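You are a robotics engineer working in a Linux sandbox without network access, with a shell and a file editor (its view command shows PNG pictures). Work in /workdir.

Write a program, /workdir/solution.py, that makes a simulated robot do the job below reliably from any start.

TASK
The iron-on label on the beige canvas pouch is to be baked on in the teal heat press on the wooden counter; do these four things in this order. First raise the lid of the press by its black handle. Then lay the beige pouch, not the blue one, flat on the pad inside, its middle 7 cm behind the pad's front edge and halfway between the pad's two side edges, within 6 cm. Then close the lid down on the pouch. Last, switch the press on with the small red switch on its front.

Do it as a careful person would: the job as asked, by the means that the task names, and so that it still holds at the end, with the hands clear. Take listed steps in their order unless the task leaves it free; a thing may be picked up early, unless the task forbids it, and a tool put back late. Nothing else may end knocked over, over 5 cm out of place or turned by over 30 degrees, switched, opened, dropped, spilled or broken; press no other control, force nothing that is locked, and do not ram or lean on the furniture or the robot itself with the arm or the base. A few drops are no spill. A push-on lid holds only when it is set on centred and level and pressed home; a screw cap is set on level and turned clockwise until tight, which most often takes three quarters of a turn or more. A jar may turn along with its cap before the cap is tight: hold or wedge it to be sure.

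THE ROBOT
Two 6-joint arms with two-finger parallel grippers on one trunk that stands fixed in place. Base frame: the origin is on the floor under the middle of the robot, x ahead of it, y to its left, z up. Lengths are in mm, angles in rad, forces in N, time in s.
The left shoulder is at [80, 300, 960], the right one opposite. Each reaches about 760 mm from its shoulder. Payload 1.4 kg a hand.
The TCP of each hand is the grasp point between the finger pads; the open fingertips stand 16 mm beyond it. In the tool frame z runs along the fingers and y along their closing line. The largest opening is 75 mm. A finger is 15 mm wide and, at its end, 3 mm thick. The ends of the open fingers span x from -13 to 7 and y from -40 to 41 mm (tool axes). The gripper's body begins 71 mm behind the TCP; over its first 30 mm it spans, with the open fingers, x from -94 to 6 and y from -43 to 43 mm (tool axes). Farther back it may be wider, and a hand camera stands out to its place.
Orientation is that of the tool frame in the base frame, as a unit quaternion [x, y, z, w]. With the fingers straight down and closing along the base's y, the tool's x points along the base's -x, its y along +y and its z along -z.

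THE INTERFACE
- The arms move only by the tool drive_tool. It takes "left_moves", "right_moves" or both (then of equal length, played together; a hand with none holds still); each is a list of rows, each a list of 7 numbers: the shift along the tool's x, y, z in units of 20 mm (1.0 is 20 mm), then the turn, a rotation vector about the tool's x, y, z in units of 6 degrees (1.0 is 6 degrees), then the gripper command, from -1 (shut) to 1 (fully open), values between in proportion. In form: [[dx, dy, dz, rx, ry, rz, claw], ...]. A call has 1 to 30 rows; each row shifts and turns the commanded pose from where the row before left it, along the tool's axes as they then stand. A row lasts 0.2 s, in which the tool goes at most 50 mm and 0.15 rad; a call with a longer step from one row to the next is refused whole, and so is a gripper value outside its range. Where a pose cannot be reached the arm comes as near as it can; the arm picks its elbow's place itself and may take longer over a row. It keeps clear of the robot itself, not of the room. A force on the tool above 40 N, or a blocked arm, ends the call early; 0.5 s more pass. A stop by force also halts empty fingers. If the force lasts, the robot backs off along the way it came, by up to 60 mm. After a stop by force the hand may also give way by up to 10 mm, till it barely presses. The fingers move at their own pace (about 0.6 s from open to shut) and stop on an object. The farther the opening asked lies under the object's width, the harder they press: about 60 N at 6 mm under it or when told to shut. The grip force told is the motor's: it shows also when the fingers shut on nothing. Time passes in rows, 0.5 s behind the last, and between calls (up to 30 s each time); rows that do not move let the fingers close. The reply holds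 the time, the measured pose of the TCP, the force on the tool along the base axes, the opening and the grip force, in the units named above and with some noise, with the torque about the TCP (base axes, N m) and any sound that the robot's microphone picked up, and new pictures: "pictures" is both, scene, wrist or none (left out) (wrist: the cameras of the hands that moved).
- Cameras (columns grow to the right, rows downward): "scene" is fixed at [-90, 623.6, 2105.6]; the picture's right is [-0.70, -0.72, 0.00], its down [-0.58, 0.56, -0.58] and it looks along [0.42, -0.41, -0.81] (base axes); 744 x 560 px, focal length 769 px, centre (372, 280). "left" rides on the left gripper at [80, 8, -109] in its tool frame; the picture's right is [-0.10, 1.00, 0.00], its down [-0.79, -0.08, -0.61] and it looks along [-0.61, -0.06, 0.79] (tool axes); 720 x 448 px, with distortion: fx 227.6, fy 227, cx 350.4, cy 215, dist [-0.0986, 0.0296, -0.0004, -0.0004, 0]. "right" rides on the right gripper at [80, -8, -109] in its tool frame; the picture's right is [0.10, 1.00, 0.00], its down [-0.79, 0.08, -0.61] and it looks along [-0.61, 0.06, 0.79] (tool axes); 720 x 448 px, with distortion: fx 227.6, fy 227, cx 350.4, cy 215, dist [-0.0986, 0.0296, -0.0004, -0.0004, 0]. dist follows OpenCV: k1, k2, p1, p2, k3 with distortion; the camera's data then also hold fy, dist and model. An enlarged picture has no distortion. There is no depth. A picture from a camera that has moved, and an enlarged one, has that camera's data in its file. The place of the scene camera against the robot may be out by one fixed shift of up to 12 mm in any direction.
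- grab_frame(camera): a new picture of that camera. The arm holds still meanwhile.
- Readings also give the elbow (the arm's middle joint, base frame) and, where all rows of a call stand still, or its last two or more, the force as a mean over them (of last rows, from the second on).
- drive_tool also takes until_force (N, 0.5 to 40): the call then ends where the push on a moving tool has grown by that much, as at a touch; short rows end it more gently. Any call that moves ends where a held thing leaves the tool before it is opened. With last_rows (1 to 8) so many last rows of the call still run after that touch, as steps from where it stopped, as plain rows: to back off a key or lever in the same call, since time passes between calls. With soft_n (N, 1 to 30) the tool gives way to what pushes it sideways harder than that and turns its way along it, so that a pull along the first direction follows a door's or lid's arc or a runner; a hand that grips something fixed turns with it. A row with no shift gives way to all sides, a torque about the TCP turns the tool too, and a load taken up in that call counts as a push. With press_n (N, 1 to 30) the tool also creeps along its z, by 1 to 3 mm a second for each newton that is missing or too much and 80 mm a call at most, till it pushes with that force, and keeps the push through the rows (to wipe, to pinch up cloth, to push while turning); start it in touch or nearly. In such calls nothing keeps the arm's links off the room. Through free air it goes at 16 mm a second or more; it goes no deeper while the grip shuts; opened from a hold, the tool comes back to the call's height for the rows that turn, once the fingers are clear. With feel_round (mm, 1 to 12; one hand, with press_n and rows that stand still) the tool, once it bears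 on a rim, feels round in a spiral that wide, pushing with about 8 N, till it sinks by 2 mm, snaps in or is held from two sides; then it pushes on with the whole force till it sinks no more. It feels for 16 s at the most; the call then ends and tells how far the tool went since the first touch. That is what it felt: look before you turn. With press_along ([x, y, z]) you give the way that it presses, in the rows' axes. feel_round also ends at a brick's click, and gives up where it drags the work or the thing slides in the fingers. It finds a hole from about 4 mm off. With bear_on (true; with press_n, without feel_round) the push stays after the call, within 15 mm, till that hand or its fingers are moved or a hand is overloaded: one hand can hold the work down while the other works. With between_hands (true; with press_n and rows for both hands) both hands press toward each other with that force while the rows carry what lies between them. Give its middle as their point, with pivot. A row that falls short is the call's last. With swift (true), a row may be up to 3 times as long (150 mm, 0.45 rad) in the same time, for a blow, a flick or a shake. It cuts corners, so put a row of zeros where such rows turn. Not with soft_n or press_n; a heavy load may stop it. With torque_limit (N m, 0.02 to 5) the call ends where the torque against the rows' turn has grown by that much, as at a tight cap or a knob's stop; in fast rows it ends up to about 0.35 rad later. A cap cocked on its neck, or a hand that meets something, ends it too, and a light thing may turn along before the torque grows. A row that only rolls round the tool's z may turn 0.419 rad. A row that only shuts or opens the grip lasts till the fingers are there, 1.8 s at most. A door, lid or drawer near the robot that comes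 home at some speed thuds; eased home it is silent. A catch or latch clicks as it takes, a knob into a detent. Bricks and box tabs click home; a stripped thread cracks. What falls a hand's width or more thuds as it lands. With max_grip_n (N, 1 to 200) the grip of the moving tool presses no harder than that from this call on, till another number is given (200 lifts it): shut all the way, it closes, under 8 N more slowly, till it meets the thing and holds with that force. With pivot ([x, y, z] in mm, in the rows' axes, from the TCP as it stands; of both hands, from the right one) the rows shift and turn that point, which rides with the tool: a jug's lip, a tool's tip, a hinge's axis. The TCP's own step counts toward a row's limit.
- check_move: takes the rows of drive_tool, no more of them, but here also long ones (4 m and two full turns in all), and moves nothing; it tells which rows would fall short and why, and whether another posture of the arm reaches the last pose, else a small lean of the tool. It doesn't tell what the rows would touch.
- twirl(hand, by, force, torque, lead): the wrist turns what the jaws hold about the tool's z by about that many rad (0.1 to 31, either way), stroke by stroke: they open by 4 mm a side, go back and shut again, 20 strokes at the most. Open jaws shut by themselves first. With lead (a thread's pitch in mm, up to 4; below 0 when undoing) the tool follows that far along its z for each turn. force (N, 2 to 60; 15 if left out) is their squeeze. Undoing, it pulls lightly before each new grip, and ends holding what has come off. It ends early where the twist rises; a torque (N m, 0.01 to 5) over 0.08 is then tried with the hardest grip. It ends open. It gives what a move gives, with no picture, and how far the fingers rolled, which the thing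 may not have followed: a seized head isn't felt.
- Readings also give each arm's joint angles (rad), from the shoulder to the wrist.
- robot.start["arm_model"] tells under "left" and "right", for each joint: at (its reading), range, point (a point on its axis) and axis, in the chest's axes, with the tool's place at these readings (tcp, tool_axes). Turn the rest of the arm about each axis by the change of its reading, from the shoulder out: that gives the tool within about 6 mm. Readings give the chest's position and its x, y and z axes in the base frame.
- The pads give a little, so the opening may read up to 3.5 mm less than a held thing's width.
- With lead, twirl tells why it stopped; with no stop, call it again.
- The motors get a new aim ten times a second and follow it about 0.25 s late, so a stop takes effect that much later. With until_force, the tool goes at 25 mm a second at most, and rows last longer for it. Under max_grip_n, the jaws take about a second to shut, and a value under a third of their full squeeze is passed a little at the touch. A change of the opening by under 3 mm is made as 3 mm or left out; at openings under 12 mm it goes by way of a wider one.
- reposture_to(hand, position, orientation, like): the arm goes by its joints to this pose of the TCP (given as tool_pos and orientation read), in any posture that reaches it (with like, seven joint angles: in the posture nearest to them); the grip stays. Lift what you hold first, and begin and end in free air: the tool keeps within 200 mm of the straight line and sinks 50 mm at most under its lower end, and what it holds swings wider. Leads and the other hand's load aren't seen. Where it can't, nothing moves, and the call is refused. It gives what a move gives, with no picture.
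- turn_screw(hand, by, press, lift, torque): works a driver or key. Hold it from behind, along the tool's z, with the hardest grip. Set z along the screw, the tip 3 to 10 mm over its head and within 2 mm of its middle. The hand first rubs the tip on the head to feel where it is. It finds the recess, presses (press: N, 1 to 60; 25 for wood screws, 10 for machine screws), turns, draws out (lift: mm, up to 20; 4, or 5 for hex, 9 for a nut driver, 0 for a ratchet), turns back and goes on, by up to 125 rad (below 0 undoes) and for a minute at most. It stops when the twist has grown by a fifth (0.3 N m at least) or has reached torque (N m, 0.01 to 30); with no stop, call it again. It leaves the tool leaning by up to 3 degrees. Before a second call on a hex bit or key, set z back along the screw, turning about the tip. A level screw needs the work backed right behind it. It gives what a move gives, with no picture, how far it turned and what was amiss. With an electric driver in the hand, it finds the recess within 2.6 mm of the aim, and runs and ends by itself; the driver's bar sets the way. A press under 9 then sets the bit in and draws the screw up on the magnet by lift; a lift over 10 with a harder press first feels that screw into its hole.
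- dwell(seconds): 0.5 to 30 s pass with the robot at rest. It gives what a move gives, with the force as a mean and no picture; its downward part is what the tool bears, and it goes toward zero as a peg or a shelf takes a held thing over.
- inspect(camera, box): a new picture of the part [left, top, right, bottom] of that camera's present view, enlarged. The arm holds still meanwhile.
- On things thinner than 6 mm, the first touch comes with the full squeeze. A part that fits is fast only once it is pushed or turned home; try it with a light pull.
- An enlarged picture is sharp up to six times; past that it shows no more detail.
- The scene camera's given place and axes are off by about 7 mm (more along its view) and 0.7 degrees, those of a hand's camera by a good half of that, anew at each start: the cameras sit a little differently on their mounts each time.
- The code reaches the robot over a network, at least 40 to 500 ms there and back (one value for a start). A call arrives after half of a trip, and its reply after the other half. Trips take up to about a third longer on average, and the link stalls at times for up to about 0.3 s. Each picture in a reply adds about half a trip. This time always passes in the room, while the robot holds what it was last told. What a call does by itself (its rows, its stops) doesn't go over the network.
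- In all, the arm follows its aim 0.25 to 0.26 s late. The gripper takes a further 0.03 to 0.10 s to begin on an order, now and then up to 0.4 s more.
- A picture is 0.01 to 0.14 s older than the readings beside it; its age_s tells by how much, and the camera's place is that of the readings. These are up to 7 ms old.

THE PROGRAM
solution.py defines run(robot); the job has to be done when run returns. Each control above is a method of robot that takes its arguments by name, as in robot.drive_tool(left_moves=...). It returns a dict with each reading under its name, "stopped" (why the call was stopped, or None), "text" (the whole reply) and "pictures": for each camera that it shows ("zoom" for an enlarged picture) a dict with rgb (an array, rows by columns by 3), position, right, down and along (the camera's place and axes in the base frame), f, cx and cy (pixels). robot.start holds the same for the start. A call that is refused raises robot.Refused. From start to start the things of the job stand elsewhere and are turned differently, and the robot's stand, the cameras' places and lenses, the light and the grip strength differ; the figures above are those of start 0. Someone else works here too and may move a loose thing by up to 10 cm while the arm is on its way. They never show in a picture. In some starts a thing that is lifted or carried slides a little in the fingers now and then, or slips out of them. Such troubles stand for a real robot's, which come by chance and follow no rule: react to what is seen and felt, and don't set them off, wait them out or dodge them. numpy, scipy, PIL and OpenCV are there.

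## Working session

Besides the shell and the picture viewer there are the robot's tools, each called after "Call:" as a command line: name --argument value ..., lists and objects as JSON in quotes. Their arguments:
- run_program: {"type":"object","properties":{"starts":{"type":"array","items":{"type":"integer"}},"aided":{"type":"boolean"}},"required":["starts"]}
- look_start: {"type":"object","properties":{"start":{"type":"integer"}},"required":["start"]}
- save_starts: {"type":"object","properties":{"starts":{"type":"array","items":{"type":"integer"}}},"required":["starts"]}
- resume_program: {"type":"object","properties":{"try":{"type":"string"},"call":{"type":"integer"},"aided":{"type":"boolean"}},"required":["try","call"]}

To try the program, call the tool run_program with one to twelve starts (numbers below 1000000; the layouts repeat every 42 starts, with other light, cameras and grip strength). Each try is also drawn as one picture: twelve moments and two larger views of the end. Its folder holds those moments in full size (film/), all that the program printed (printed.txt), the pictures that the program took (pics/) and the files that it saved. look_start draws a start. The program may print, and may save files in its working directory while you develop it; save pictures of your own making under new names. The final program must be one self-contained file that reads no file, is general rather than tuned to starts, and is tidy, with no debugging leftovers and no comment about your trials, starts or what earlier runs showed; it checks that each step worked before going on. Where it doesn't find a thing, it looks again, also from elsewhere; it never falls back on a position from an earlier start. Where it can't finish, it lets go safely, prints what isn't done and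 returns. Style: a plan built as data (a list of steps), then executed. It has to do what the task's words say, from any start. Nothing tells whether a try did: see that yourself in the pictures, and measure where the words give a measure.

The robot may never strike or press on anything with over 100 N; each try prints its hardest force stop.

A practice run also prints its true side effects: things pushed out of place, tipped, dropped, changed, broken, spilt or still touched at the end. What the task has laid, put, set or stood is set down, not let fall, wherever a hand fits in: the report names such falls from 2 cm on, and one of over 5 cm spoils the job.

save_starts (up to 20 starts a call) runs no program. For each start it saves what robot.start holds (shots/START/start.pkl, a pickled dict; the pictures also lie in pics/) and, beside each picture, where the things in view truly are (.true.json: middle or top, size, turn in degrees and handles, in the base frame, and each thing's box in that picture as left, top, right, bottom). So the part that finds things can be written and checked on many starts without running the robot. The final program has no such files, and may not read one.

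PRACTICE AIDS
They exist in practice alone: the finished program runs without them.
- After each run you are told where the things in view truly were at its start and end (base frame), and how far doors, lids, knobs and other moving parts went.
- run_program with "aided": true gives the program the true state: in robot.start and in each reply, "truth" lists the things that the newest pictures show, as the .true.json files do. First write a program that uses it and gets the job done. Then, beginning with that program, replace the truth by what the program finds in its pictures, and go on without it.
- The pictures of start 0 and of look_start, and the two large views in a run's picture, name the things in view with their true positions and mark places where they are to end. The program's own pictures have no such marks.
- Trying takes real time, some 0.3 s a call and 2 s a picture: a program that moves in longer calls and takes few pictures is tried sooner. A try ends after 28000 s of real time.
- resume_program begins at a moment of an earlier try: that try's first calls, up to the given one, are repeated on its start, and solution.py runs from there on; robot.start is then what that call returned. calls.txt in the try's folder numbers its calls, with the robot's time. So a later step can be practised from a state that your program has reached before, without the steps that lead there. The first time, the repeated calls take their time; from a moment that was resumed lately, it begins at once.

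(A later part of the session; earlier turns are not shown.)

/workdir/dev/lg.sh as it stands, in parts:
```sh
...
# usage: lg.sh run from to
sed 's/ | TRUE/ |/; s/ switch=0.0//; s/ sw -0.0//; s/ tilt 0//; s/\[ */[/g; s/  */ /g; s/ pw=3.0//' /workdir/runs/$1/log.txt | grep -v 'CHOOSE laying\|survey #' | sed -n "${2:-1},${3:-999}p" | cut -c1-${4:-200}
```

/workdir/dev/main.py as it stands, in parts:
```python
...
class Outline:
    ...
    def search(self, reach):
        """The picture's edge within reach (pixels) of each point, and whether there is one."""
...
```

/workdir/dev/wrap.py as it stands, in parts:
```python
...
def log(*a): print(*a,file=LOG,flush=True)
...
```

```bash
cd /workdir/dev && grep 'survey\|LOOK' ../runs/028_start32/log.txt | head -16 | sed 's/ switch=0.0//; s/  */ /g; s/tot.*good/good/; s/TRUE lid.*pouch//' | cut -c1-170; python - <<'EOF'
import glob,re,numpy as np
E=[]
for f in sorted(glob.glob('/workdir/runs/02[5789]_*/log.txt')):
    for l in open(f):
        m=re.search(r'pu=([-\d.]+) pv=([-\d.]+).*pouch \[(.*?)\]',l)
        if m and l.startswith('LOOK') and 'label 0/' not in l:
            t=np.array(m.group(3).split(),float); e=np.array([float(m.group(1)),float(m.group(2))])-t[:2]
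            if abs(t[2]-3)<1: E.append((np.linalg.norm(e),f[14:25],l[:9],e.round(1)))
print(len(E),np.percentile([e[0] for e in E],[50,90,99]))
for e in sorted(E,key=lambda e:-e[0])[:10]: print(e[1:])
EOF
```

```text
 survey #3 True lid=-0.1 pu=42.0 pv=-304.0 pw=3.0 pyaw=50.1 |  [ 42. -304. 3.] yaw 50 tilt 0
 survey #8 True lid=-0.1 pu=42.0 pv=-304.0 pw=3.0 pyaw=50.1 |  [ 42. -304. 3.] yaw 50 tilt 0
LOOK #9 left d [ 9.6 7.6 -34.3 -2.1 5.1 1.2] good 138/166 label 6/6 lid=-0.3 pu=42.3 pv=-303.9 pyaw=50.1 pw=3.0 |  [ 42. -304. 3.] yaw 50 tilt 0
 survey #11 True lid=-0.0 pu=42.0 pv=-304.0 pyaw=50.1 pw=3.0 |  [ 42. -304. 3.] yaw 50 tilt 0
LOOK #12 left d [-0.6 2.9 0.6 0.1 0.2 0.2] good 124/157 label 0/0 lid=-0.3 pu=42.0 pv=-304.0 pyaw=50.1 pw=3.0 |  [ 42. -304. 3.] yaw 50 tilt 0
 survey #22 True lid=50.9 pu=42.0 pv=-304.0 pyaw=50.1 pw=3.0 |  [ 42. -304. 3.] yaw 50 tilt 0
LOOK #23 left d [ 3. -2.7 3.4 -0.4 0.8 -0.7] good 188/188 label 27/27 lid=51.2 pu=43.0 pv=-305.5 pyaw=49.9 pw=3.0 |  [ 42. -304. 3.] yaw 50 tilt 0
 survey #26 True lid=50.9 pu=42.0 pv=-304.0 pyaw=50.1 pw=3.0 |  [ 42. -304. 3.] yaw 50 tilt 0
LOOK #27 left d [-4.5 3. 4.8 0.5 -0.3 -0.2] good 85/85 label 40/40 lid=50.9 pu=42.4 pv=-304.2 pyaw=50.0 pw=3.0 |  [ 42. -304. 3.] yaw 50 tilt 0
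 survey #29 True lid=50.9 pu=41.9 pv=-303.9 pyaw=50.0 pw=3.0 |  [ 42. -304. 3.] yaw 50 tilt 0
LOOK #30 left d [-0.6 1.8 -1.5 0.3 0.1 0.2] good 80/80 label 30/30 lid=50.9 pu=42.5 pv=-304.0 pyaw=50.0 pw=3.0 |  [ 42. -304. 3.] yaw 50 tilt 0
 survey #37 True lid=50.9 pu=-20.2 pv=-317.7 pyaw=49.5 pw=3.0 |  [ -20. -318. 3.] yaw 49 tilt 0
LOOK #38 left d [ 1.7 -0.5 1.4 0.2 -0.3 0.2] good 62/62 label 40/40 lid=50.9 pu=-20.0 pv=-317.7 pyaw=49.4 pw=3.0 |  [ -20. -318. 3.] yaw 49 tilt 0
 survey #42 True lid=50.9 pu=-20.2 pv=-317.7 pyaw=49.5 pw=3.0 |  [ -20. -318. 3.] yaw 49 tilt 0
LOOK #43 right d [ 0.2 -3.7 -3.8 -3.7 0.7 0.1] good 152/169 label 40/40 lid=50.9 pu=-10.1 pv=-320.5 pyaw=50.4 pw=3.0 |  [ -20. -318. 3.] yaw 49 tilt 0
 survey #45 True lid=50.9 pu=-20.2 pv=-317.7 pyaw=49.6 pw=3.0 |  [ -20. -318. 3.] yaw 49 tilt 0
269 [0.92195445 2.1596288  9.59291135]
('029_start64', 'LOOK #50 ', array([9.5, 8.4]))
('028_start32', 'LOOK #46 ', array([10.2, -1.7]))
('028_start32', 'LOOK #43 ', array([ 9.9, -2.5]))
('029_start64', 'LOOK #29 ', array([-9.3, -0.2]))
('025_start32', 'LOOK #27 ', array([-1.2, -5.3]))
('027_start32', 'LOOK #27 ', array([-1.1, -5. ]))
('025_start26', 'LOOK #29 ', array([ 0.7, -3.3]))
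('025_start33', 'LOOK #46 ', array([-1.8,  2.5]))
('029_start51', 'LOOK #31 ', array([ 0. , -2.9]))
('027_start34', 'LOOK #32 ', array([-0.4, -2.7]))
```

```bash
cd /workdir/dev && grep 'survey\|LOOK\|!!!' ../runs/029_start64/log.txt | sed -n 7,22p | sed 's/ switch=0.0//; s/  */ /g; s/tot.*good/good/; s/TRUE lid.*pouch//' | cut -c1-170; python - <<'EOF'
from PIL import Image
a=Image.open('/workdir/runs/028_start32/ov043.jpg'); b=Image.open('/workdir/runs/029_start64/ov050.jpg')
o=Image.new('RGB',(a.width+b.width,a.height)); o.paste(a,(0,0)); o.paste(b,(a.width,0)); o.save('/workdir/dev/v1.png'); print(o.size)
EOF
```

```text
LOOK #23 right d [ 2.3 -3. 2. 0.1 0.1 -0.2] good 144/188 label 0/0 lid=51.7 pu=37.2 pv=-296.3 pyaw=16.8 pw=3.0 |  [ 37.6 -295.6 3. ] yaw 17 tilt 0
 survey #25 True lid=51.5 pu=37.2 pv=-296.3 pyaw=16.8 pw=3.0 |  [ 37.6 -295.6 3. ] yaw 17 tilt 0
LOOK #26 right d [-5.3 -1.8 -4.5 0.5 -0.1 -0.4] good 157/176 label 40/40 lid=51.7 pu=37.2 pv=-297.1 pyaw=17.0 pw=3.0 |  [ 37.6 -295.6 3. ] yaw 17 tilt 0
 survey #28 True lid=51.5 pu=99.2 pv=-306.8 pyaw=17.2 pw=3.0 |  [ 98.4 -305.5 3. ] yaw 17 tilt 0
LOOK #29 right d [-3.2 2.6 -9.5 1. -1. -0.4] good 142/168 label 29/38 lid=51.5 pu=115.2 pv=-310.6 pyaw=16.9 pw=3.0 |  [ 124.5 -310.4 3. ] yaw 17 tilt 0
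!!! lay the beige pouch on the pad: the pouch has been moved; looking again
 survey #31 True lid=51.5 pu=124.4 pv=-311.2 pyaw=17.4 pw=3.0 |  [ 124.5 -310.4 3. ] yaw 17 tilt 0
 survey #33 True lid=51.5 pu=124.3 pv=-311.3 pyaw=17.4 pw=3.0 |  [ 124.5 -310.4 3. ] yaw 17 tilt 0
LOOK #34 right d [ 3.6 -3.4 8.8 -0.6 1. 0.2] good 160/165 label 40/40 lid=51.4 pu=124.1 pv=-311.8 pyaw=17.4 pw=3.0 |  [ 124.5 -310.4 3. ] yaw 17 tilt 0
 survey #36 True lid=51.5 pu=124.3 pv=-311.1 pyaw=17.6 pw=3.0 |  [ 124.5 -310.4 3. ] yaw 17 tilt 0
LOOK #37 right d [-0.4 2.4 0.2 -0. 0.2 0.3] good 131/137 label 29/29 lid=51.9 pu=124.0 pv=-312.5 pyaw=17.6 pw=3.0 |  [ 124.5 -310.4 3. ] yaw 17 tilt 0
 survey #44 True lid=51.5 pu=-27.2 pv=-271.2 pyaw=17.3 pw=3.0 |  [ -27.5 -270.1 3. ] yaw 17 tilt 0
LOOK #45 right d [ 2.2 -2.1 0.9 -0.6 -0.6 -0.5] good 169/195 label 40/40 lid=51.7 pu=-27.0 pv=-270.3 pyaw=17.2 pw=3.0 |  [ -27.5 -270.1 3. ] yaw 17 tilt 0
 survey #49 False lid=51.5 pu=-27.0 pv=-270.3 pyaw=17.2 pw=3.0 |  [ -27.5 -270.1 3. ] yaw 17 tilt 0
LOOK #50 left d [-0. 2. 1.3 -0.6 2.8 -3.6] good 71/73 label 38/38 lid=51.5 pu=-18.0 pv=-261.7 pyaw=15.0 pw=3.0 |  [ -27.5 -270.1 3. ] yaw 17 tilt 0
 survey #52 True lid=51.5 pu=-27.3 pv=-271.2 pyaw=17.2 pw=3.0 |  [ -27.5 -270.1 3. ] yaw 17 tilt 0
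(1440, 448)
```

View /workdir/dev/v1.png

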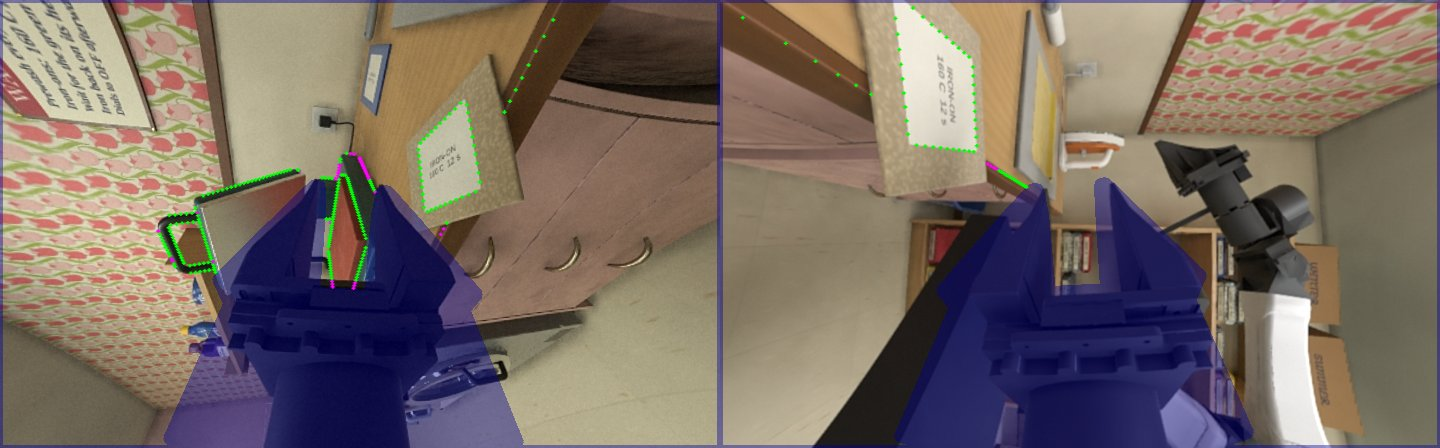

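```bash
cd /workdir/dev && python - <<'EOF'
import glob,re,numpy as np
for f in sorted(glob.glob('/workdir/runs/02[0-9]_*/log.txt')):
    last=None; lp=None; prevp=None
    for l in open(f):
        m=re.search(r'pouch \[(.*?)\] yaw (\d+)',l); p=re.search(r'#(\d+) (\w) t=(\d+) (\S+) p \[(.*?)\]',l)
        if p: prevp=lp; lp=(p.group(1),p.group(4),np.array(p.group(5).split(),float).round())
        if not m: continue
        c=np.array(m.group(1).split(),float)
        if last is not None and np.linalg.norm(c-last)>6 and abs(c[2]-last[2])<1 and lp and 'slide' not in lp[1] and not (1.5<abs(c[2]-3) and abs(c[2]-78)>1.5):
            print(f[14:25],l.split()[0][:6],last,'->',c,'after',lp[0],lp[1],'hand dist',np.linalg.norm(prevp[2]-last).round(),'->',np.linalg.norm(lp[2]-last).round())
        last=c
EOF
```

```text
020_start11 #30 [  71. -315.    3.] -> [  94. -325.    3.] after 30 foll/reach hand dist 165.0 -> 38.0
020_start11 #31 [  94. -325.    3.] -> [ 143. -347.    3.] after 31 foll/reach hand dist 53.0 -> 59.0
020_start16 #46 [ -18. -310.    3.] -> [  45. -307.    3.] after 46 foll/reach hand dist 163.0 -> 141.0
020_start17 #31 [  82. -302.    3.] -> [  37. -264.    3.] after 31 foll/reach hand dist 158.0 -> 48.0
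023_start15 #15 [  96. -287.    3.] -> [  88. -287.    3.] after 15 foll/run hand dist 16.0 -> 56.0
023_start15 #25 [  88. -288.    3.] -> [  76. -287.    3.] after 25 foll/run hand dist 15.0 -> 59.0
023_start15 #35 [  76. -288.    3.] -> [  63. -288.    3.] after 35 foll/run hand dist 18.0 -> 62.0
023_start15 #45 [  63. -288.    3.] -> [  51. -288.    3.] after 45 foll/run hand dist 17.0 -> 60.0
023_start15 #76 [  44. -288.    3.] -> [  90. -286.    3.] after 76 foll/run hand dist 16.0 -> 39.0
023_start15 #87 [  90. -287.    3.] -> [  53. -286.    3.] after 87 foll/run hand dist 17.0 -> 62.0
023_start6/ #14 [ 111. -293.    3.] -> [ 103. -293.    3.] after 14 foll/run hand dist 15.0 -> 60.0
023_start6/ #27 [ 103. -293.    3.] -> [  95. -294.    3.] after 27 foll/run hand dist 16.0 -> 60.0
023_start6/ #37 [  95. -294.    3.] -> [  74. -295.    3.] after 37 foll/run hand dist 17.0 -> 61.0
023_start6/ #47 [  74. -295.    3.] -> [  41. -297.    3.] after 47 foll/run hand dist 17.0 -> 61.0
023_start6/ #77 [  42. -298.    3.] -> [  91. -293.    3.] after 77 foll/run hand dist 17.0 -> 40.0
023_start6/ #87 [  92. -294.    3.] -> [  48. -295.    3.] after 87 foll/run hand dist 17.0 -> 63.0
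023_start6/ #100 [  47. -295.    3.] -> [   8. -294.    3.] after 100 foll/run hand dist 15.0 -> 52.0
023_start6/ #110 [   7. -295.    3.] -> [  50. -291.    3.] after 110 foll/run hand dist 15.0 -> 40.0
023_start6/ #123 [  54. -293.    3.] -> [  18. -291.    3.] after 123 foll/run hand dist 20.0 -> 55.0
023_start6/ #136 [  18. -290.    3.] -> [  56. -286.    3.] after 136 foll/run hand dist 17.0 -> 36.0
023_start6/ #159 [  57. -286.    3.] -> [  18. -287.    3.] after 159 foll/run hand dist 19.0 -> 63.0
024_start13 #13 [  36. -284.    3.] -> [  84. -282.    3.] after 13 foll/run hand dist 18.0 -> 41.0
024_start13 #23 [  85. -283.    3.] -> [  40. -283.    3.] after 23 foll/run hand dist 18.0 -> 64.0
024_start13 #33 [  39. -283.    3.] -> [  89. -282.    3.] after 33 foll/run hand dist 17.0 -> 40.0
024_start13 #44 [  89. -283.    3.] -> [  46. -281.    3.] after 44 foll/run hand dist 17.0 -> 62.0
024_start13 #54 [  44. -281.    3.] -> [  92. -281.    3.] after 54 foll/run hand dist 18.0 -> 41.0
024_start13 #64 [  92. -282.    3.] -> [  48. -282.    3.] after 64 foll/run hand dist 17.0 -> 60.0
024_start13 #74 [  47. -282.    3.] -> [  95. -279.    3.] after 74 foll/run hand dist 18.0 -> 41.0
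024_start13 #86 [  95. -281.    3.] -> [  52. -279.    3.] after 86 foll/run hand dist 18.0 -> 59.0
024_start13 #96 [  51. -280.    3.] -> [  63. -279.    3.] after 96 foll/run hand dist 18.0 -> 44.0
024_start13 #106 [  63. -280.    3.] -> [  56. -279.    3.] after 106 foll/run hand dist 18.0 -> 62.0
024_start13 #119 [  57. -280.    3.] -> [  15. -278.    3.] after 119 foll/run hand dist 20.0 -> 57.0
024_start13 #129 [  13. -278.    3.] -> [  62. -276.    3.] after 129 foll/run hand dist 19.0 -> 43.0
024_start13 #142 [  63. -278.    3.] -> [  17. -277.    3.] after 142 foll/run hand dist 19.0 -> 64.0
024_start13 #152 [  14. -276.    3.] -> [  61. -273.    3.] after 152 foll/run hand dist 19.0 -> 37.0
024_start13 #162 [  64. -277.    3.] -> [  21. -276.    3.] after 162 foll/run hand dist 19.0 -> 61.0
024_start13 #174 [  20. -276.    3.] -> [  70. -275.    3.] after 174 foll/run hand dist 18.0 -> 40.0
024_start13 #184 [  71. -275.    3.] -> [  28. -273.    3.] after 184 foll/run hand dist 16.0 -> 62.0
024_start13 #195 [  27. -273.    3.] -> [  82. -272.    3.] after 195 foll/run hand dist 17.0 -> 44.0
024_start14 #12 [  98. -295.    3.] -> [  51. -295.    3.] after 12 foll/run hand dist 14.0 -> 65.0
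024_start14 #23 [  51. -295.    3.] -> [ 101. -291.    3.] after 23 foll/run hand dist 18.0 -> 36.0
024_start14 #33 [ 102. -292.    3.] -> [  56. -292.    3.] after 33 foll/run hand dist 18.0 -> 65.0
024_start14 #43 [  56. -292.    3.] -> [   9. -293.    3.] after 43 foll/run hand dist 15.0 -> 65.0
024_start14 #53 [   9. -293.    3.] -> [  60. -290.    3.] after 53 foll/run hand dist 16.0 -> 38.0
024_start14 #63 [  60. -290.    3.] -> [  15. -290.    3.] after 63 foll/run hand dist 18.0 -> 65.0
024_start14 #73 [  15. -290.    3.] -> [  27. -290.    3.] after 73 foll/run hand dist 16.0 -> 39.0
024_start14 #83 [  27. -290.    3.] -> [  40. -290.    3.] after 83 foll/run hand dist 17.0 -> 40.0
024_start14 #93 [  40. -290.    3.] -> [  52. -290.    3.] after 93 foll/run hand dist 15.0 -> 39.0
024_start14 #103 [  52. -290.    3.] -> [  62. -290.    3.] after 103 foll/run hand dist 16.0 -> 39.0
024_start14 #113 [  62. -291.    3.] -> [  16. -291.    3.] after 113 foll/run hand dist 15.0 -> 61.0
024_start14 #123 [  16. -291.    3.] -> [  65. -289.    3.] after 123 foll/run hand dist 17.0 -> 38.0
024_start14 #136 [  66. -289.    3.] -> [  23. -290.    3.] after 136 foll/run hand dist 17.0 -> 57.0
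024_start14 #147 [  20. -290.    3.] -> [  69. -288.    3.] after 147 foll/run hand dist 17.0 -> 40.0
024_start14 #160 [  72. -289.    3.] -> [  27. -289.    3.] after 160 foll/run hand dist 16.0 -> 57.0
024_start14 #171 [  26. -290.    3.] -> [  74. -287.    3.] after 171 foll/run hand dist 16.0 -> 41.0
024_start14 #181 [  75. -288.    3.] -> [  25. -289.    3.] after 181 foll/run hand dist 17.0 -> 68.0
024_start14 #191 [  25. -289.    3.] -> [  71. -285.    3.] after 191 foll/run hand dist 18.0 -> 33.0
024_start14 #201 [  72. -285.    3.] -> [  35. -287.    3.] after 201 foll/run hand dist 17.0 -> 69.0
024_start14 #211 [  35. -287.    3.] -> [  84. -284.    3.] after 211 foll/run hand dist 18.0 -> 35.0
024_start14 #224 [  85. -284.    3.] -> [  39. -282.    3.] after 224 foll/run hand dist 19.0 -> 67.0
024_start14 #234 [  39. -282.    3.] -> [  89. -280.    3.] after 234 foll/run hand dist 18.0 -> 36.0
024_start22 #12 [  37.6 -295.6    3. ] -> [  81.4 -292.7    3. ] after 12 foll/run hand dist 18.0 -> 33.0
024_start22 #22 [  82.1 -293.4    3. ] -> [  53.1 -294.2    3. ] after 22 foll/run hand dist 19.0 -> 70.0
024_start22 #34 [  53.1 -294.2    3. ] -> [ 101.9 -292.     3. ] after 34 foll/run hand dist 19.0 -> 35.0
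024_start22 #44 [ 101.9 -292.     3. ] -> [  68.7 -291.3    3. ] after 44 foll/run hand dist 17.0 -> 66.0
024_start22 #54 [  68.7 -291.3    3. ] -> [  36.1 -291.3    3. ] after 54 foll/run hand dist 18.0 -> 67.0
024_start22 #64 [  36.1 -291.3    3. ] -> [  84.2 -288.5    3. ] after 64 foll/run hand dist 16.0 -> 37.0
024_start22 #74 [  84.2 -288.5    3. ] -> [  67.3 -288.5    3. ] after 74 foll/run hand dist 18.0 -> 68.0
024_start22 #84 [  67.3 -288.5    3. ] -> [  42.5 -286.4    3. ] after 84 foll/run hand dist 17.0 -> 66.0
024_start22 #97 [  42.5 -286.4    3. ] -> [  53.8 -286.4    3. ] after 97 foll/run hand dist 16.0 -> 41.0
024_start22 #107 [  53.8 -286.4    3. ] -> [  39.7 -286.4    3. ] after 107 foll/run hand dist 16.0 -> 65.0
024_start22 #118 [  40.4 -287.1    3. ] -> [  89.9 -285.7    3. ] after 118 foll/run hand dist 18.0 -> 40.0
024_start22 #129 [  90.6 -286.4    3. ] -> [  41.8 -285.7    3. ] after 129 foll/run hand dist 17.0 -> 63.0
024_start22 #140 [  41.1 -286.4    3. ] -> [  89.9 -285.7    3. ] after 140 foll/run hand dist 16.0 -> 42.0
024_start22 #152 [  90.6 -286.4    3. ] -> [  43.9 -285.     3. ] after 152 foll/run hand dist 17.0 -> 59.0
024_start22 #163 [  43.9 -285.     3. ] -> [  94.1 -282.8    3. ] after 163 foll/run hand dist 18.0 -> 45.0
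024_start22 #174 [  94.1 -282.8    3. ] -> [  46.8 -282.1    3. ] after 174 foll/run hand dist 17.0 -> 58.0
024_start22 #185 [  46.8 -282.1    3. ] -> [  95.5 -277.2    3. ] after 185 foll/run hand dist 18.0 -> 36.0
024_start22 #196 [  96.2 -276.5    3. ] -> [  46.8 -275.1    3. ] after 196 foll/run hand dist 14.0 -> 63.0
024_start22 #209 [  46.  -275.8    3. ] -> [  85.6 -274.4    3. ] after 209 foll/run hand dist 16.0 -> 37.0
024_start22 #220 [  85.6 -274.4    3. ] -> [  65.1 -275.1    3. ] after 220 foll/run hand dist 16.0 -> 65.0
024_start22 #232 [  65.1 -275.1    3. ] -> [  20.6 -274.4    3. ] after 232 foll/run hand dist 15.0 -> 64.0
024_start22 #244 [  20.6 -274.4    3. ] -> [  70.1 -268.7    3. ] after 244 foll/run hand dist 15.0 -> 41.0
025_start27 #47 [ -16. -280.    3.] -> [  35. -298.    3.] after 47 foll/reach hand dist 157.0 -> 134.0
025_start27 #48 [  35. -298.    3.] -> [  75. -311.    3.] after 48 foll/reach hand dist 188.0 -> 137.0
025_start30 #67 [71.  1. 78.] -> [136.   2.  78.] after 67 foll/reach hand dist 162.0 -> 43.0
025_start33 #76 [ -21. -338.    3.] -> [  -5. -342.    3.] after 76 foll/reach hand dist 137.0 -> 94.0
027_start37 #29 [ 105. -304.    3.] -> [  47. -290.    3.] after 29 foll/reach hand dist 167.0 -> 45.0
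027_start37 #30 [  47. -290.    3.] -> [  39. -289.    3.] after 30 foll/reach hand dist 64.0 -> 69.0
027_start38 #34 [  23. -304.    3.] -> [  56. -346.    3.] after 34 foll/reach hand dist 163.0 -> 45.0
028_start8/ #27 [  59.5 -300.5    3. ] -> [  71.5 -301.2    3. ] after 27 foll/reach hand dist 163.0 -> 46.0
028_start8/ survey [  71.5 -301.2    3. ] -> [ 119.6 -302.6    3. ] after 27 foll/reach hand dist 167.0 -> 50.0
028_start8/ LOOK [ 119.6 -302.6    3. ] -> [ 155.6 -303.3    3. ] after 27 foll/reach hand dist 192.0 -> 82.0
029_start54 #31 [  51. -287.    3.] -> [  57. -344.    3.] after 31 foll/reach hand dist 166.0 -> 43.0
029_start64 #27 [  37.6 -295.6    3. ] -> [  94.8 -304.8    3. ] after 27 foll/reach hand dist 164.0 -> 47.0
029_start64 LOOK [  98.4 -305.5    3. ] -> [ 124.5 -310.4    3. ] after 27 foll/reach hand dist 195.0 -> 84.0
```

```bash
cd /workdir; wc -l dev/main.py; sed -n 1,480p dev/main.py
```

```text
1410 dev/main.py
"""Bake the iron-on label onto the beige pouch in the heat press.

The job is the list PLAN at the end of this file: raise the lid, lay the pouch on the pad, close
the lid, switch on. Every step is repeated until a picture shows that it is done.

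Places are given in the press's frame, in mm: u runs from its front to its back, v to the left and
w up, from the middle of its front edge on the counter. The scene camera finds that frame. The
arms' readings are some degrees and millimetres off, so before each touch the hand's own camera is
matched to a model of the press and the pouch, which tells where the hand truly is.
"""
import itertools
from collections import Counter, namedtuple
from functools import partial

import cv2
import numpy as np
from scipy.ndimage import map_coordinates
from scipy.spatial.transform import Rotation

U, V, W = np.eye(3)

# The press, the counter and the pouch (mm, degrees).
MIDDLE = np.array([190.0, 0.0, 90.0])
HINGE = np.array([360.0, 0.0, 130.0])
BAR = np.array([-30.0, 0.0, 170.0])
BAR_WIDTH = 19.0
PAD_FRONT, PAD_BACK, PAD_HALF_WIDTH, PAD_TOP = 30.0, 280.0, 140.0, 75.0
SWITCH_PIVOT = np.array([0.0, -120.0, 28.0])
SWITCH_ON = 40.0
TRIM_WIDTH = 12.0
POUCH_HALF = np.array([90.0, 75.0, 3.0])
POUCH_RIM = POUCH_HALF * [spot for along in np.linspace(-1, 1, 37) for side in (-1, 1)
                          for spot in ((along, side, 0), (side, along, 0))]
LABEL_HALF = 52.5

# The job.
GOAL = np.array([PAD_FRONT + 70.0, 0.0])
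GOAL_AIMED, GOAL_ALLOWED = 28.0, 50.0
LID_AIMS, LID_OPEN, LID_SHUT = (53.0, 51.0, 48.5), 46.0, 0.8
SWITCH_UNDER, SWITCH_LIFTS = 8.0, (13.0, 18.0, 23.0)

# Forces (N).
CATCH_FORCES, SHUTTING_FORCE = (21.0, 25.0, 30.0), 13.0
LID_DRAG = 4.0
SLIDE_PRESS, SLIDE_DRAG = 7.0, 3.0
SWITCH_FORCE = 3.0

# Handling the pouch (mm).
SAFE_INSIDE = (44.0, 37.0, 30.0)  # How far the middle of an overhanging pouch stays behind the edge.
EDGE_GAP, PAD_GAP, PASSING_GAP = 10.0, 10.0, 18.0
CARRY_HEIGHT = 44.0
SLIDE_COST = 3.0
SLIDE_PITCHES = (30, 54, 59, 64)  # Half-way between flat and steep, the fingertips have little hold.
SEARCH_SPOTS = [(40, -300, 0), (120, 0, PAD_TOP), (200, -300, 0), (60, -480, 0)]

# The gripper (mm).
FINGER_TIP = 16.0
THROAT = 68.0
FULL_OPENING = 75.0
EMPTY = 1.5
HAND_OUTLINE = (-100, -58, -33, -21, 15, 20), (61, 48, 28, 0, 0, 200)  # Tool x, and how far behind the tips.

# The robot's table and its camera pole, in the base frame (mm).
TRUNK = [((-90, -390, 0), (165, 390, 865)), ((-60, -60, 0), (60, 60, 2100))]

# The arms' joints (rad, N m/rad).
PARKED = np.array([0.9, -0.6, 2.1, 0.6, 1.57, 0.0])
SLACK = np.radians([0.2, 0.8, 0.5, 0.45, 0.3, 0.25])
MOST_LEAD = SLACK + np.radians(0.6)
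STIFFNESS = np.array([80.0, 80.0, 80.0, 40.0, 10.0, 10.0])

# Standard deviations (mm, rad): of the joints' readings and the press's place; of a hand's pose as seen.
READING_ERRORS = np.r_[np.radians([0.6, 0.3, 0.3, 3.0, 1.5, 3.0]), 11.0, 11.0, 11.0]
SIGHTING_ERRORS = np.r_[2.5, 2.5, 2.5, np.radians([0.6, 0.6, 0.6])]


class Setback(Exception):
    """An attempt cannot go on."""


class Undone(Exception):
    """What the step before has done holds no longer."""


# ---------------------------------------------------------------------------------- geometry

def unit(vector):
    return np.asarray(vector, float) / np.linalg.norm(vector)


def turn(axis, angle):
    """The matrix of a turn by angle (rad) about a unit axis."""
    x, y, z = axis
    skew = np.array([[0, -z, y], [z, 0, -x], [-y, x, 0]])
    return np.eye(3) + np.sin(angle) * skew + (1 - np.cos(angle)) * skew @ skew


def angle_about(axis, a, b):
    """The turn about a unit axis that brings vector a over vector b."""
    return np.arctan2(axis @ np.cross(a, b), a @ b - (a @ axis) * (b @ axis))


def rotation_vector(matrix):
    return Rotation.from_matrix(matrix).as_rotvec()


def tool_axes(pitch, yaw, side, across=None):
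    """Fingers pitched down and yawed left (degrees), closing up and down or square to `across`.

    The hand's camera is on the left for side 1 and on the right for side -1.
    """
    z = turn(W, np.radians(yaw)) @ turn(V, np.radians(pitch)) @ U
    y = side * unit(np.cross(z, np.cross(W, z) if across is None else across))
    return np.column_stack([np.cross(y, z), y, z])


def between(start, end, step, step_angle, least=0):
    """Poses along the straight way from one pose (left out) to another."""
    (p0, r0), (p1, r1) = start, end
    spin = rotation_vector(r0.T @ r1)
    count = int(max(np.linalg.norm(p1 - p0) / step, np.linalg.norm(spin) / step_angle, least)) + 1
    shares = np.arange(1, count + 1) / count
    turns = Rotation.from_rotvec(shares[:, None] * spin).as_matrix()
    return [(p0 + share * (p1 - p0), r0 @ part) for share, part in zip(shares, turns)]


# ------------------------------------------------------------------------------------- model

Box = namedtuple("Box", "name tone centre axes half rounding")
POUCH_KEYS = ("pouch_u", "pouch_v", "pouch_w", "pouch_yaw")


def bar_at(lid):
    return HINGE + turn(V, np.radians(lid)) @ (BAR - HINGE)


def pouch_pose(state):
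    return (np.array([state["pouch_u"], state["pouch_v"], state["pouch_w"]]),
            turn(W, np.radians(state["pouch_yaw"])))


def without(keys, state):
    return {key: value for key, value in state.items() if key not in keys}


def model(state):
    """The press, and the pouch if its place is known, as boxes with rounded edges.

    The state holds the angles of lid and switch, the u of the counter's edge and the pouch's pose.
    """
    def box(name, tone, low, high, rounding, axes=np.eye(3), pivot=HINGE):
        low, high = np.array(low, float), np.array(high, float)
        centre = pivot + axes @ ((low + high) / 2 - pivot)
        return Box(name, tone, centre, axes, (high - low) / 2, rounding)

    lid = turn(V, np.radians(state["lid"]))
    lever = turn(V, np.radians(state["switch"] - SWITCH_ON / 2))
    boxes = [
        box("base", "teal", (0, -150, 0), (410, 150, 56), 9),
        box("pad", "red", (PAD_FRONT, -PAD_HALF_WIDTH, 56), (PAD_BACK, PAD_HALF_WIDTH, PAD_TOP), 1.5),
        box("post", "teal", (336, -60, 48), (410, 60, 121), 9),
        box("dial", None, (-20, -65, 17), (0, -35, 47), 3),
        box("switch", "red", (-22, -127, 25), (0, -113, 31), 1.5, lever, SWITCH_PIVOT),
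        box("platen", None, (30, -140, 81), (280, 140, 97), 1, lid),
        box("lid", "teal", (29, -141, 93), (281, 141, 125), 10, lid),
        box("beam", None, (150, -30, 125), (370, 30, 143), 3, lid),
        box("bar", "black", (-39.5, -75, 160.5), (-20.5, 75, 179.5), 9.4, lid),
    ]
    root = np.array([60.0, 0.0, 128.0])
    slope = turn(V, angle_about(V, U, root - BAR))
    for v in (-80, 80):
        centre = HINGE + lid @ ((root + BAR) / 2 + v * V - HINGE)
        boxes.append(Box("leg", "black", centre, lid @ slope, np.array([48, 9.5, 9.5]), 9.4))
    if "pouch_u" in state:
        centre, axes = pouch_pose(state)
        boxes.append(Box("pouch", None, centre, axes, POUCH_HALF, 0.5))
        boxes.append(Box("label", "label", centre + 3.1 * W, axes,
                         np.array([LABEL_HALF, LABEL_HALF, 0.1]), 0.0))
    boxes.append(box("trim", "trim", (state["edge"], -600, -0.1), (state["edge"] + TRIM_WIDTH, 170, 0), 0))
    return boxes


def block(low, high, origin=np.zeros(3), axes=np.eye(3)):
    low, high = np.array(low, float), np.array(high, float)
    return Box("", None, origin + axes @ (low + high) / 2, axes, (high - low) / 2, 0)


def stacked(boxes):
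    return Box(*(np.array(column) for column in zip(*boxes)))


def first_hit(eye, rays, boxes, skip=None):
    """For each ray, the share of its length at which it first enters a box, and that box's number."""
    start = np.einsum("bi,bij->bj", eye - boxes.centre, boxes.axes)
    way = np.einsum("ni,bij->nbj", rays, boxes.axes) + 1e-9
    half = np.maximum(boxes.half - 1 - 0.2 * boxes.rounding[:, None], 0)
    low, high = (-half - start) / way, (half - start) / way
    enter, leave = np.minimum(low, high).max(2), np.maximum(low, high).min(2)
    enter[(enter >= leave) | (enter < 0)] = np.inf
    if skip is not None:
        enter[np.arange(len(rays)), skip] = np.inf
    return enter.min(1), enter.argmin(1)


def distances(points, boxes):
    """The distance of each point from the nearest box; below zero inside one."""
    excess = np.abs(np.einsum("nbi,bij->nbj", points[:, None] - boxes.centre, boxes.axes)) - boxes.half
    return (np.linalg.norm(np.maximum(excess, 0), axis=2) + np.minimum(excess.max(2), 0)).min(1)


def gripper_hulls(opening):
    """Corner points, in tool axes, of the two fingers, the gripper's body and its motor."""
    outline = [(7, 16, 3), (-13, 16, 3), (8, -12, 13), (-25, -12, 13), (-50, -32, 20),
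               (8, -58, 30), (-40, -58, 30), (-92, -45, 25), (-92, -58, 30)]
    fingers = [np.array([(x, side * (opening / 2 + y), z) for x, z, thick in outline for y in (0, thick)])
               for side in (-1, 1)]
    body = np.array(list(itertools.product((6, -44, -94), (-43, 0, 43), (-60, -101))), float)
    motor = np.array(list(itertools.product((-14, -74), (-30, 30), (-101, -135))), float)
    return fingers + [body, motor]


# ------------------------------------------------------------------------------------ vision

TONES = ("teal", "red", "black", "trim", "label")
CAMERA_KEYS = ("shift_u", "shift_v", "shift_w", "turn_u", "turn_v", "turn_w")
REACHES = ((7, 5, 4, 4), (14, 10, 7, 5, 4))  # Pixels searched for edges, round by round: near and far.
Match = namedtuple("Match", "state names good weights")


class View:
    """A picture and the pose in the press's frame that its camera is believed to have.

    A fit corrects that pose by a shift (mm) and a turn (degrees) about `pivot`.
    """

    def __init__(self, picture, eye, axes, pivot=None):
        self.picture, self.eye, self.axes = picture, eye, axes
        self.pivot = eye if pivot is None else pivot
        self.rgb = cv2.GaussianBlur(picture["rgb"].astype(np.float32), (0, 0), 0.7)
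        self.open = np.pad(np.ones(np.subtract(self.rgb.shape[:2], 6), np.uint8), 3)
        red, green, blue = self.rgb.transpose(2, 0, 1) + 5
        total = red + green + blue
        grey = 1.5 - 10 * np.ptp(self.rgb, axis=2) / total
        self.tones = np.stack([
            np.clip((green - red) / total / 0.14 + 0.1, 0, 1) * np.clip(2.6 - 20 * (blue - green) / total, 0, 1),
            np.clip(((red - 2 * green + blue) / total - 0.08) / 0.12, 0, 1),
            np.clip((380 - total) / 150, 0, 1) * np.clip(grey, 0, 1),
            -1.5 * np.log(total),
            (np.log(blue) - 0.5 * np.log(red)) / 0.25,
        ])

    def hide(self, points):
        """Leave out the part of the picture that a convex thing covers."""
        pixels, _ = self.project(points)
        hull = cv2.convexHull(np.clip(pixels, -5000, 5000).astype(np.int32))
        cv2.fillConvexPoly(self.open, hull, 0)
        cv2.polylines(self.open, [hull], True, 0, 12)

    def pose(self, correction):
        """Place and axes of the camera after a correction, or after each of a stack of them."""
        spin = Rotation.from_rotvec(np.radians(correction[..., 3:])).as_matrix()
        return self.pivot + correction[..., :3] + spin @ (self.eye - self.pivot), spin @ self.axes

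    def project(self, points, correction=np.zeros(6)):
        """The pixels of points, and whether each lies in the open part of the picture."""
        eye, axes = self.pose(correction)
        local = (points - eye[..., None, :]) @ axes
        flat = local[..., :2] / np.maximum(local[..., 2:], 1.0)
        square = (flat ** 2).sum(-1, keepdims=True)
        k1, k2 = self.picture.get("dist", (0, 0))[:2]
        focal = [self.picture["f"], self.picture.get("fy", self.picture["f"])]
        bounded = np.minimum(square, 5)
        pixels = flat * (1 + k1 * bounded + k2 * bounded ** 2) * focal + [self.picture["cx"], self.picture["cy"]]
        return pixels, (local[..., 2] > 10) & (self.open[self.index(pixels)] > 0)

    def index(self, pixels):
        rows, columns = self.open.shape
        return (np.clip(pixels[..., 1], 0, rows - 1).astype(int),
                np.clip(pixels[..., 0], 0, columns - 1).astype(int))

    def sample(self, image, pixels):
        return map_coordinates(image, [pixels[..., 1] - 0.5, pixels[..., 0] - 0.5], order=1, mode="nearest")


def camera_axes(picture):
    return np.column_stack([picture[key] for key in ("right", "down", "along")])


def correction_in(state):
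    return np.array([state.get(key, 0.0) for key in CAMERA_KEYS])


class Outline:
    """Points on the model's contours that a camera can see, each with the tone on its inner side."""

    def __init__(self, view, state, spacing=10.0):
        self.view = view
        self.eye = view.pose(correction_in(state))[0]
        boxes = model(state)
        rows = []
        for number, box in enumerate(boxes):
            seen_from = (self.eye - box.centre) @ box.axes
            for along, *signs in itertools.product(range(3), (-1, 1), (-1, 1)):
                others = [(along + 1) % 3, (along + 2) % 3]
                facing = signs * seen_from[others] > box.half[others]
                length = box.half[along] - box.rounding
                outer_trim = box.name == "trim" and (along != 1 or signs[1] < 0)
                if box.tone and facing[0] != facing[1] and length > 1 and not outer_trim:
                    count = max(3, int(2 * length / spacing))
                    spots = np.zeros((count, 3))
                    spots[:, others] = signs
                    spots[:, along] = 0.95 * ((np.arange(count) + 0.5) / count * 2 - 1)
                    rows += [(number, along, *spot) for spot in spots]
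        self.rows = np.array(rows)
        self.rows = self.rows[self.stands_out(stacked(boxes), state)]
        owners = self.rows[:, 0].astype(int)
        self.names = np.array([box.name for box in boxes])[owners]
        self.tones = np.array([TONES.index(boxes[owner].tone) for owner in owners], int)
        self.points, outward, along = self.place(state)
        correction = correction_in(state)
        self.pixels, self.inside = view.project(self.points, correction)
        tangent = view.project(self.points + along, correction)[0] - self.pixels
        scale = np.linalg.norm(tangent, axis=1) + 1e-9
        self.weights = np.clip(1.5 * scale, 0.2, 2.0)
        normal = tangent[:, ::-1] * [1, -1] / scale[:, None]
        away = view.project(self.points + outward, correction)[0] - self.pixels
        self.normals = normal * np.sign((normal * away).sum(1, keepdims=True))

    def place(self, state):
        """The contour points for a state, with their outward and lengthwise directions."""
        boxes = stacked(model(state))
        owner, along = self.rows[:, :2].astype(int).T
        axes, rounding, spots = boxes.axes[owner], boxes.rounding[owner, None], self.rows[:, 2:]
        core = boxes.centre[owner] + np.einsum("nij,nj->ni", axes, spots * (boxes.half[owner] - rounding))
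        lengthwise = axes[np.arange(len(owner)), :, along]
        corner = np.einsum("nij,nj->ni", axes, spots * (np.arange(3) != along[:, None]))
        outward = np.cross(lengthwise, core - self.eye)
        outward /= np.linalg.norm(outward, axis=1, keepdims=True)
        outward *= np.sign((outward * corner).sum(1, keepdims=True))
        return core + rounding * outward, outward, lengthwise

    def stands_out(self, boxes, state):
        """Which points are neither covered nor seen against a box of their own tone."""
        points, outward, _ = self.place(state)
        owner = self.rows[:, 0].astype(int)
        rays = points + 0.3 * outward - self.eye
        nearest, other = first_hit(self.eye, rays, boxes, skip=owner)
        alike = np.isfinite(nearest) & (boxes.tone[other] == boxes.tone[owner])
        return (nearest > 1 - 3 / np.linalg.norm(rays, axis=1)) & ~alike

    def agreement(self, corrections, reach):
        """For each correction of the camera, how well the tones change across the contours."""
        pixels, inside = self.view.project(self.points, corrections)
        total = 0
        for share in (0.4, 1.0):
            inner, outer = (self.view.tones[(self.tones, *self.view.index(pixels + sign * share * reach * self.normals))]
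                            for sign in (-1, 1))
            total = total + np.clip(inner - outer, -0.5, 1)
        return (total * inside) @ self.weights / 2

    def search(self, reach):
        """The picture's edge within reach (pixels) of each point, and whether there is one."""
        offsets = np.arange(-reach - 3, reach + 3.1, 0.5)
        lines = self.pixels[:, None] + offsets[:, None] * self.normals[:, None]
        profile = np.zeros(lines.shape[:2])
        for tone in set(self.tones):
            profile[self.tones == tone] = self.view.sample(self.view.tones[tone], lines[self.tones == tone])
        kernel = np.r_[np.ones(6), 0, -np.ones(6)] / 6
        drop = np.lib.stride_tricks.sliding_window_view(profile, len(kernel), axis=1) @ kernel
        drop *= self.view.open[self.view.index(lines[:, 6:-6])]
        best = (np.minimum(drop, 0.7 + 0.3 * drop) * (1 - 0.3 * np.abs(offsets[6:-6]) / reach)).argmax(1)
        found = self.inside & (drop[np.arange(len(best)), best] > 0.3)
        fine = offsets[6:-6][best, None] + np.arange(-3, 3.1, 0.5)
        lines = self.pixels[:, None] + fine[..., None] * self.normals[:, None]
        colours = np.stack([self.view.sample(self.view.rgb[..., k], lines) for k in range(3)], -1)
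        change = np.einsum("nsc,nc->ns", np.diff(colours, axis=1), colours[:, -1] - colours[:, 0])
        weight = np.maximum(change, 0) ** 2 + 1e-9
        return (weight * (fine[:, 1:] - 0.25)).sum(1) / weight.sum(1), found


def refine(view, state, prior, spread, reaches):
    """Move the values named in spread until the model's contours lie on the picture's edges.

    Each is held to its value in prior by its spread, a standard deviation.
    """
    keys = list(spread)
    sigma = np.array([spread[key] for key in keys])
    mean = np.array([prior.get(key, 0.0) for key in keys])
    state = {**dict.fromkeys(keys, 0.0), **state}
    for reach in reaches:
        outline = Outline(view, state)
        offsets, found = outline.search(reach)

        def displacement(key):
            trial = {**state, key: state[key] + 0.05}
            points = outline.points if key in CAMERA_KEYS else outline.place(trial)[0]
            pixels = view.project(points, correction_in(trial))[0]
            return ((pixels - outline.pixels) * outline.normals).sum(1)[found] / 0.05

        slopes = np.column_stack([displacement(key) for key in keys])
        values, offsets = np.array([state[key] for key in keys]), offsets[found]
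        trust = outline.weights[found] / max(1.5, reach / 3) ** 2
        step = np.zeros(len(keys))
        for scale in (1, 0.6, 0.4, 0.25, 0.25):
            weight = trust / (1 + ((offsets - slopes @ step) / (scale * reach)) ** 2)
            step = np.linalg.solve(slopes.T * weight @ slopes + np.diag(sigma ** -2.0),
                                   slopes.T * weight @ offsets + (mean - values) / sigma ** 2)
        state.update(zip(keys, values + step))
    outline = Outline(view, state)
    offsets, found = outline.search(4)
    good = found & (np.abs(offsets) < 1.8)
    return Match(state, *(column[outline.inside] for column in (outline.names, good, outline.weights)))


def camera_spread(shift, angle):
    return dict(zip(CAMERA_KEYS, [shift] * 3 + [angle] * 3))


def register(view, state, spread):
    """Fit a camera that may be far off: draw corrections, breed the best, refine the leaders."""
    sigma = np.array([spread[key] for key in CAMERA_KEYS])
    outline = Outline(view, state, spacing=20.0)
    random = np.random.default_rng(0)
    drawn = random.normal(size=(2500, 6)) * sigma
    for reach, scatter in ((16, 0.3), (10, 0.15), (6, 0.0)):
        score = outline.agreement(drawn, reach) - 0.7 * ((drawn / sigma) ** 2).sum(1)
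        ranked = drawn[np.argsort(-score)]
        drawn = np.repeat(ranked[:30], 50, axis=0) + random.normal(size=(1500, 6)) * sigma * scatter
    leaders = []
    for candidate in ranked[:600]:
        if len(leaders) < 4 and all(np.linalg.norm((candidate - leader) / sigma) > 1.2 for leader in leaders):
            leaders.append(candidate)
    matches = [refine(view, {**state, **dict(zip(CAMERA_KEYS, start))}, state, spread, reaches)
               for start in [np.zeros(6), *leaders] for reaches in REACHES]
    return max(matches, key=lambda match: merit(match, sigma))


def merit(match, sigma):
    return match.weights @ np.where(match.good, 1, -0.3) - ((correction_in(match.state) / sigma) ** 2).sum()


def scan(view, state, key, values):
    """Of the given values for one entry of the state, the one that suits the picture best."""
    return max(values, key=lambda value: Outline(view, {**state, key: value}).agreement(correction_in(state), 4))


def find_press(picture):
    """The origin and axes of the press's frame from one picture, or None."""
    eye, axes = picture["position"], camera_axes(picture)
    view = View(picture, eye, axes)
    state = {"lid": 0.0, "switch": 0.0, "edge": -70.0}
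    teal = cv2.morphologyEx((view.tones[0] > 0.6).astype(np.uint8), cv2.MORPH_CLOSE, np.ones((9, 9)))
    _, _, stats, centres = cv2.connectedComponentsWithStats(teal)
    shifts = np.array([(u, v, 0, 0, 0, 0) for u in range(-45, 46, 15) for v in range(-45, 46, 15)], float)
    guesses = []
    for column, row in centres[1:][np.argsort(-stats[1:, cv2.CC_STAT_AREA])[:3]]:
        ray = axes @ [(column - picture["cx"]) / picture["f"], (row - picture["cy"]) / picture["f"], 1]
        for height in (750, 850, 950):
            middle = eye + ray * (height + MIDDLE[2] - eye[2]) / ray[2]
            if ray[2] > 0 or np.linalg.norm(middle[:2]) > 1300:
                continue
            for yaw in np.arctan2(middle[1], middle[0]) + np.radians(np.arange(-84, 85, 6)):
                frame = turn(W, yaw)
                origin = middle - frame @ MIDDLE
                view.eye = view.pivot = (eye - origin) @ frame
                view.axes = frame.T @ axes
                score = Outline(view, state, spacing=20.0).agreement(shifts, 8)
                guesses.append((score.max(), view.eye + shifts[score.argmax(), :3], view.axes))
    best = None
    for _, view.eye, view.axes in sorted(guesses, key=lambda guess: -guess[0])[:5]:
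        view.pivot = MIDDLE
        spread = {**camera_spread(50, 0.7), "turn_w": 6}
        match = refine(view, state, state, spread, (14, 10, 7, 5, 4, 3))
        if best is None or match.good.sum() > best[0].good.sum():
            best = match, *view.pose(correction_in(match.state))
    if best is None or best[0].good.sum() < 90:
        return None
    _, local_eye, local_axes = best
    frame = axes @ local_axes.T
    middle = eye + frame @ (MIDDLE - local_eye)
```

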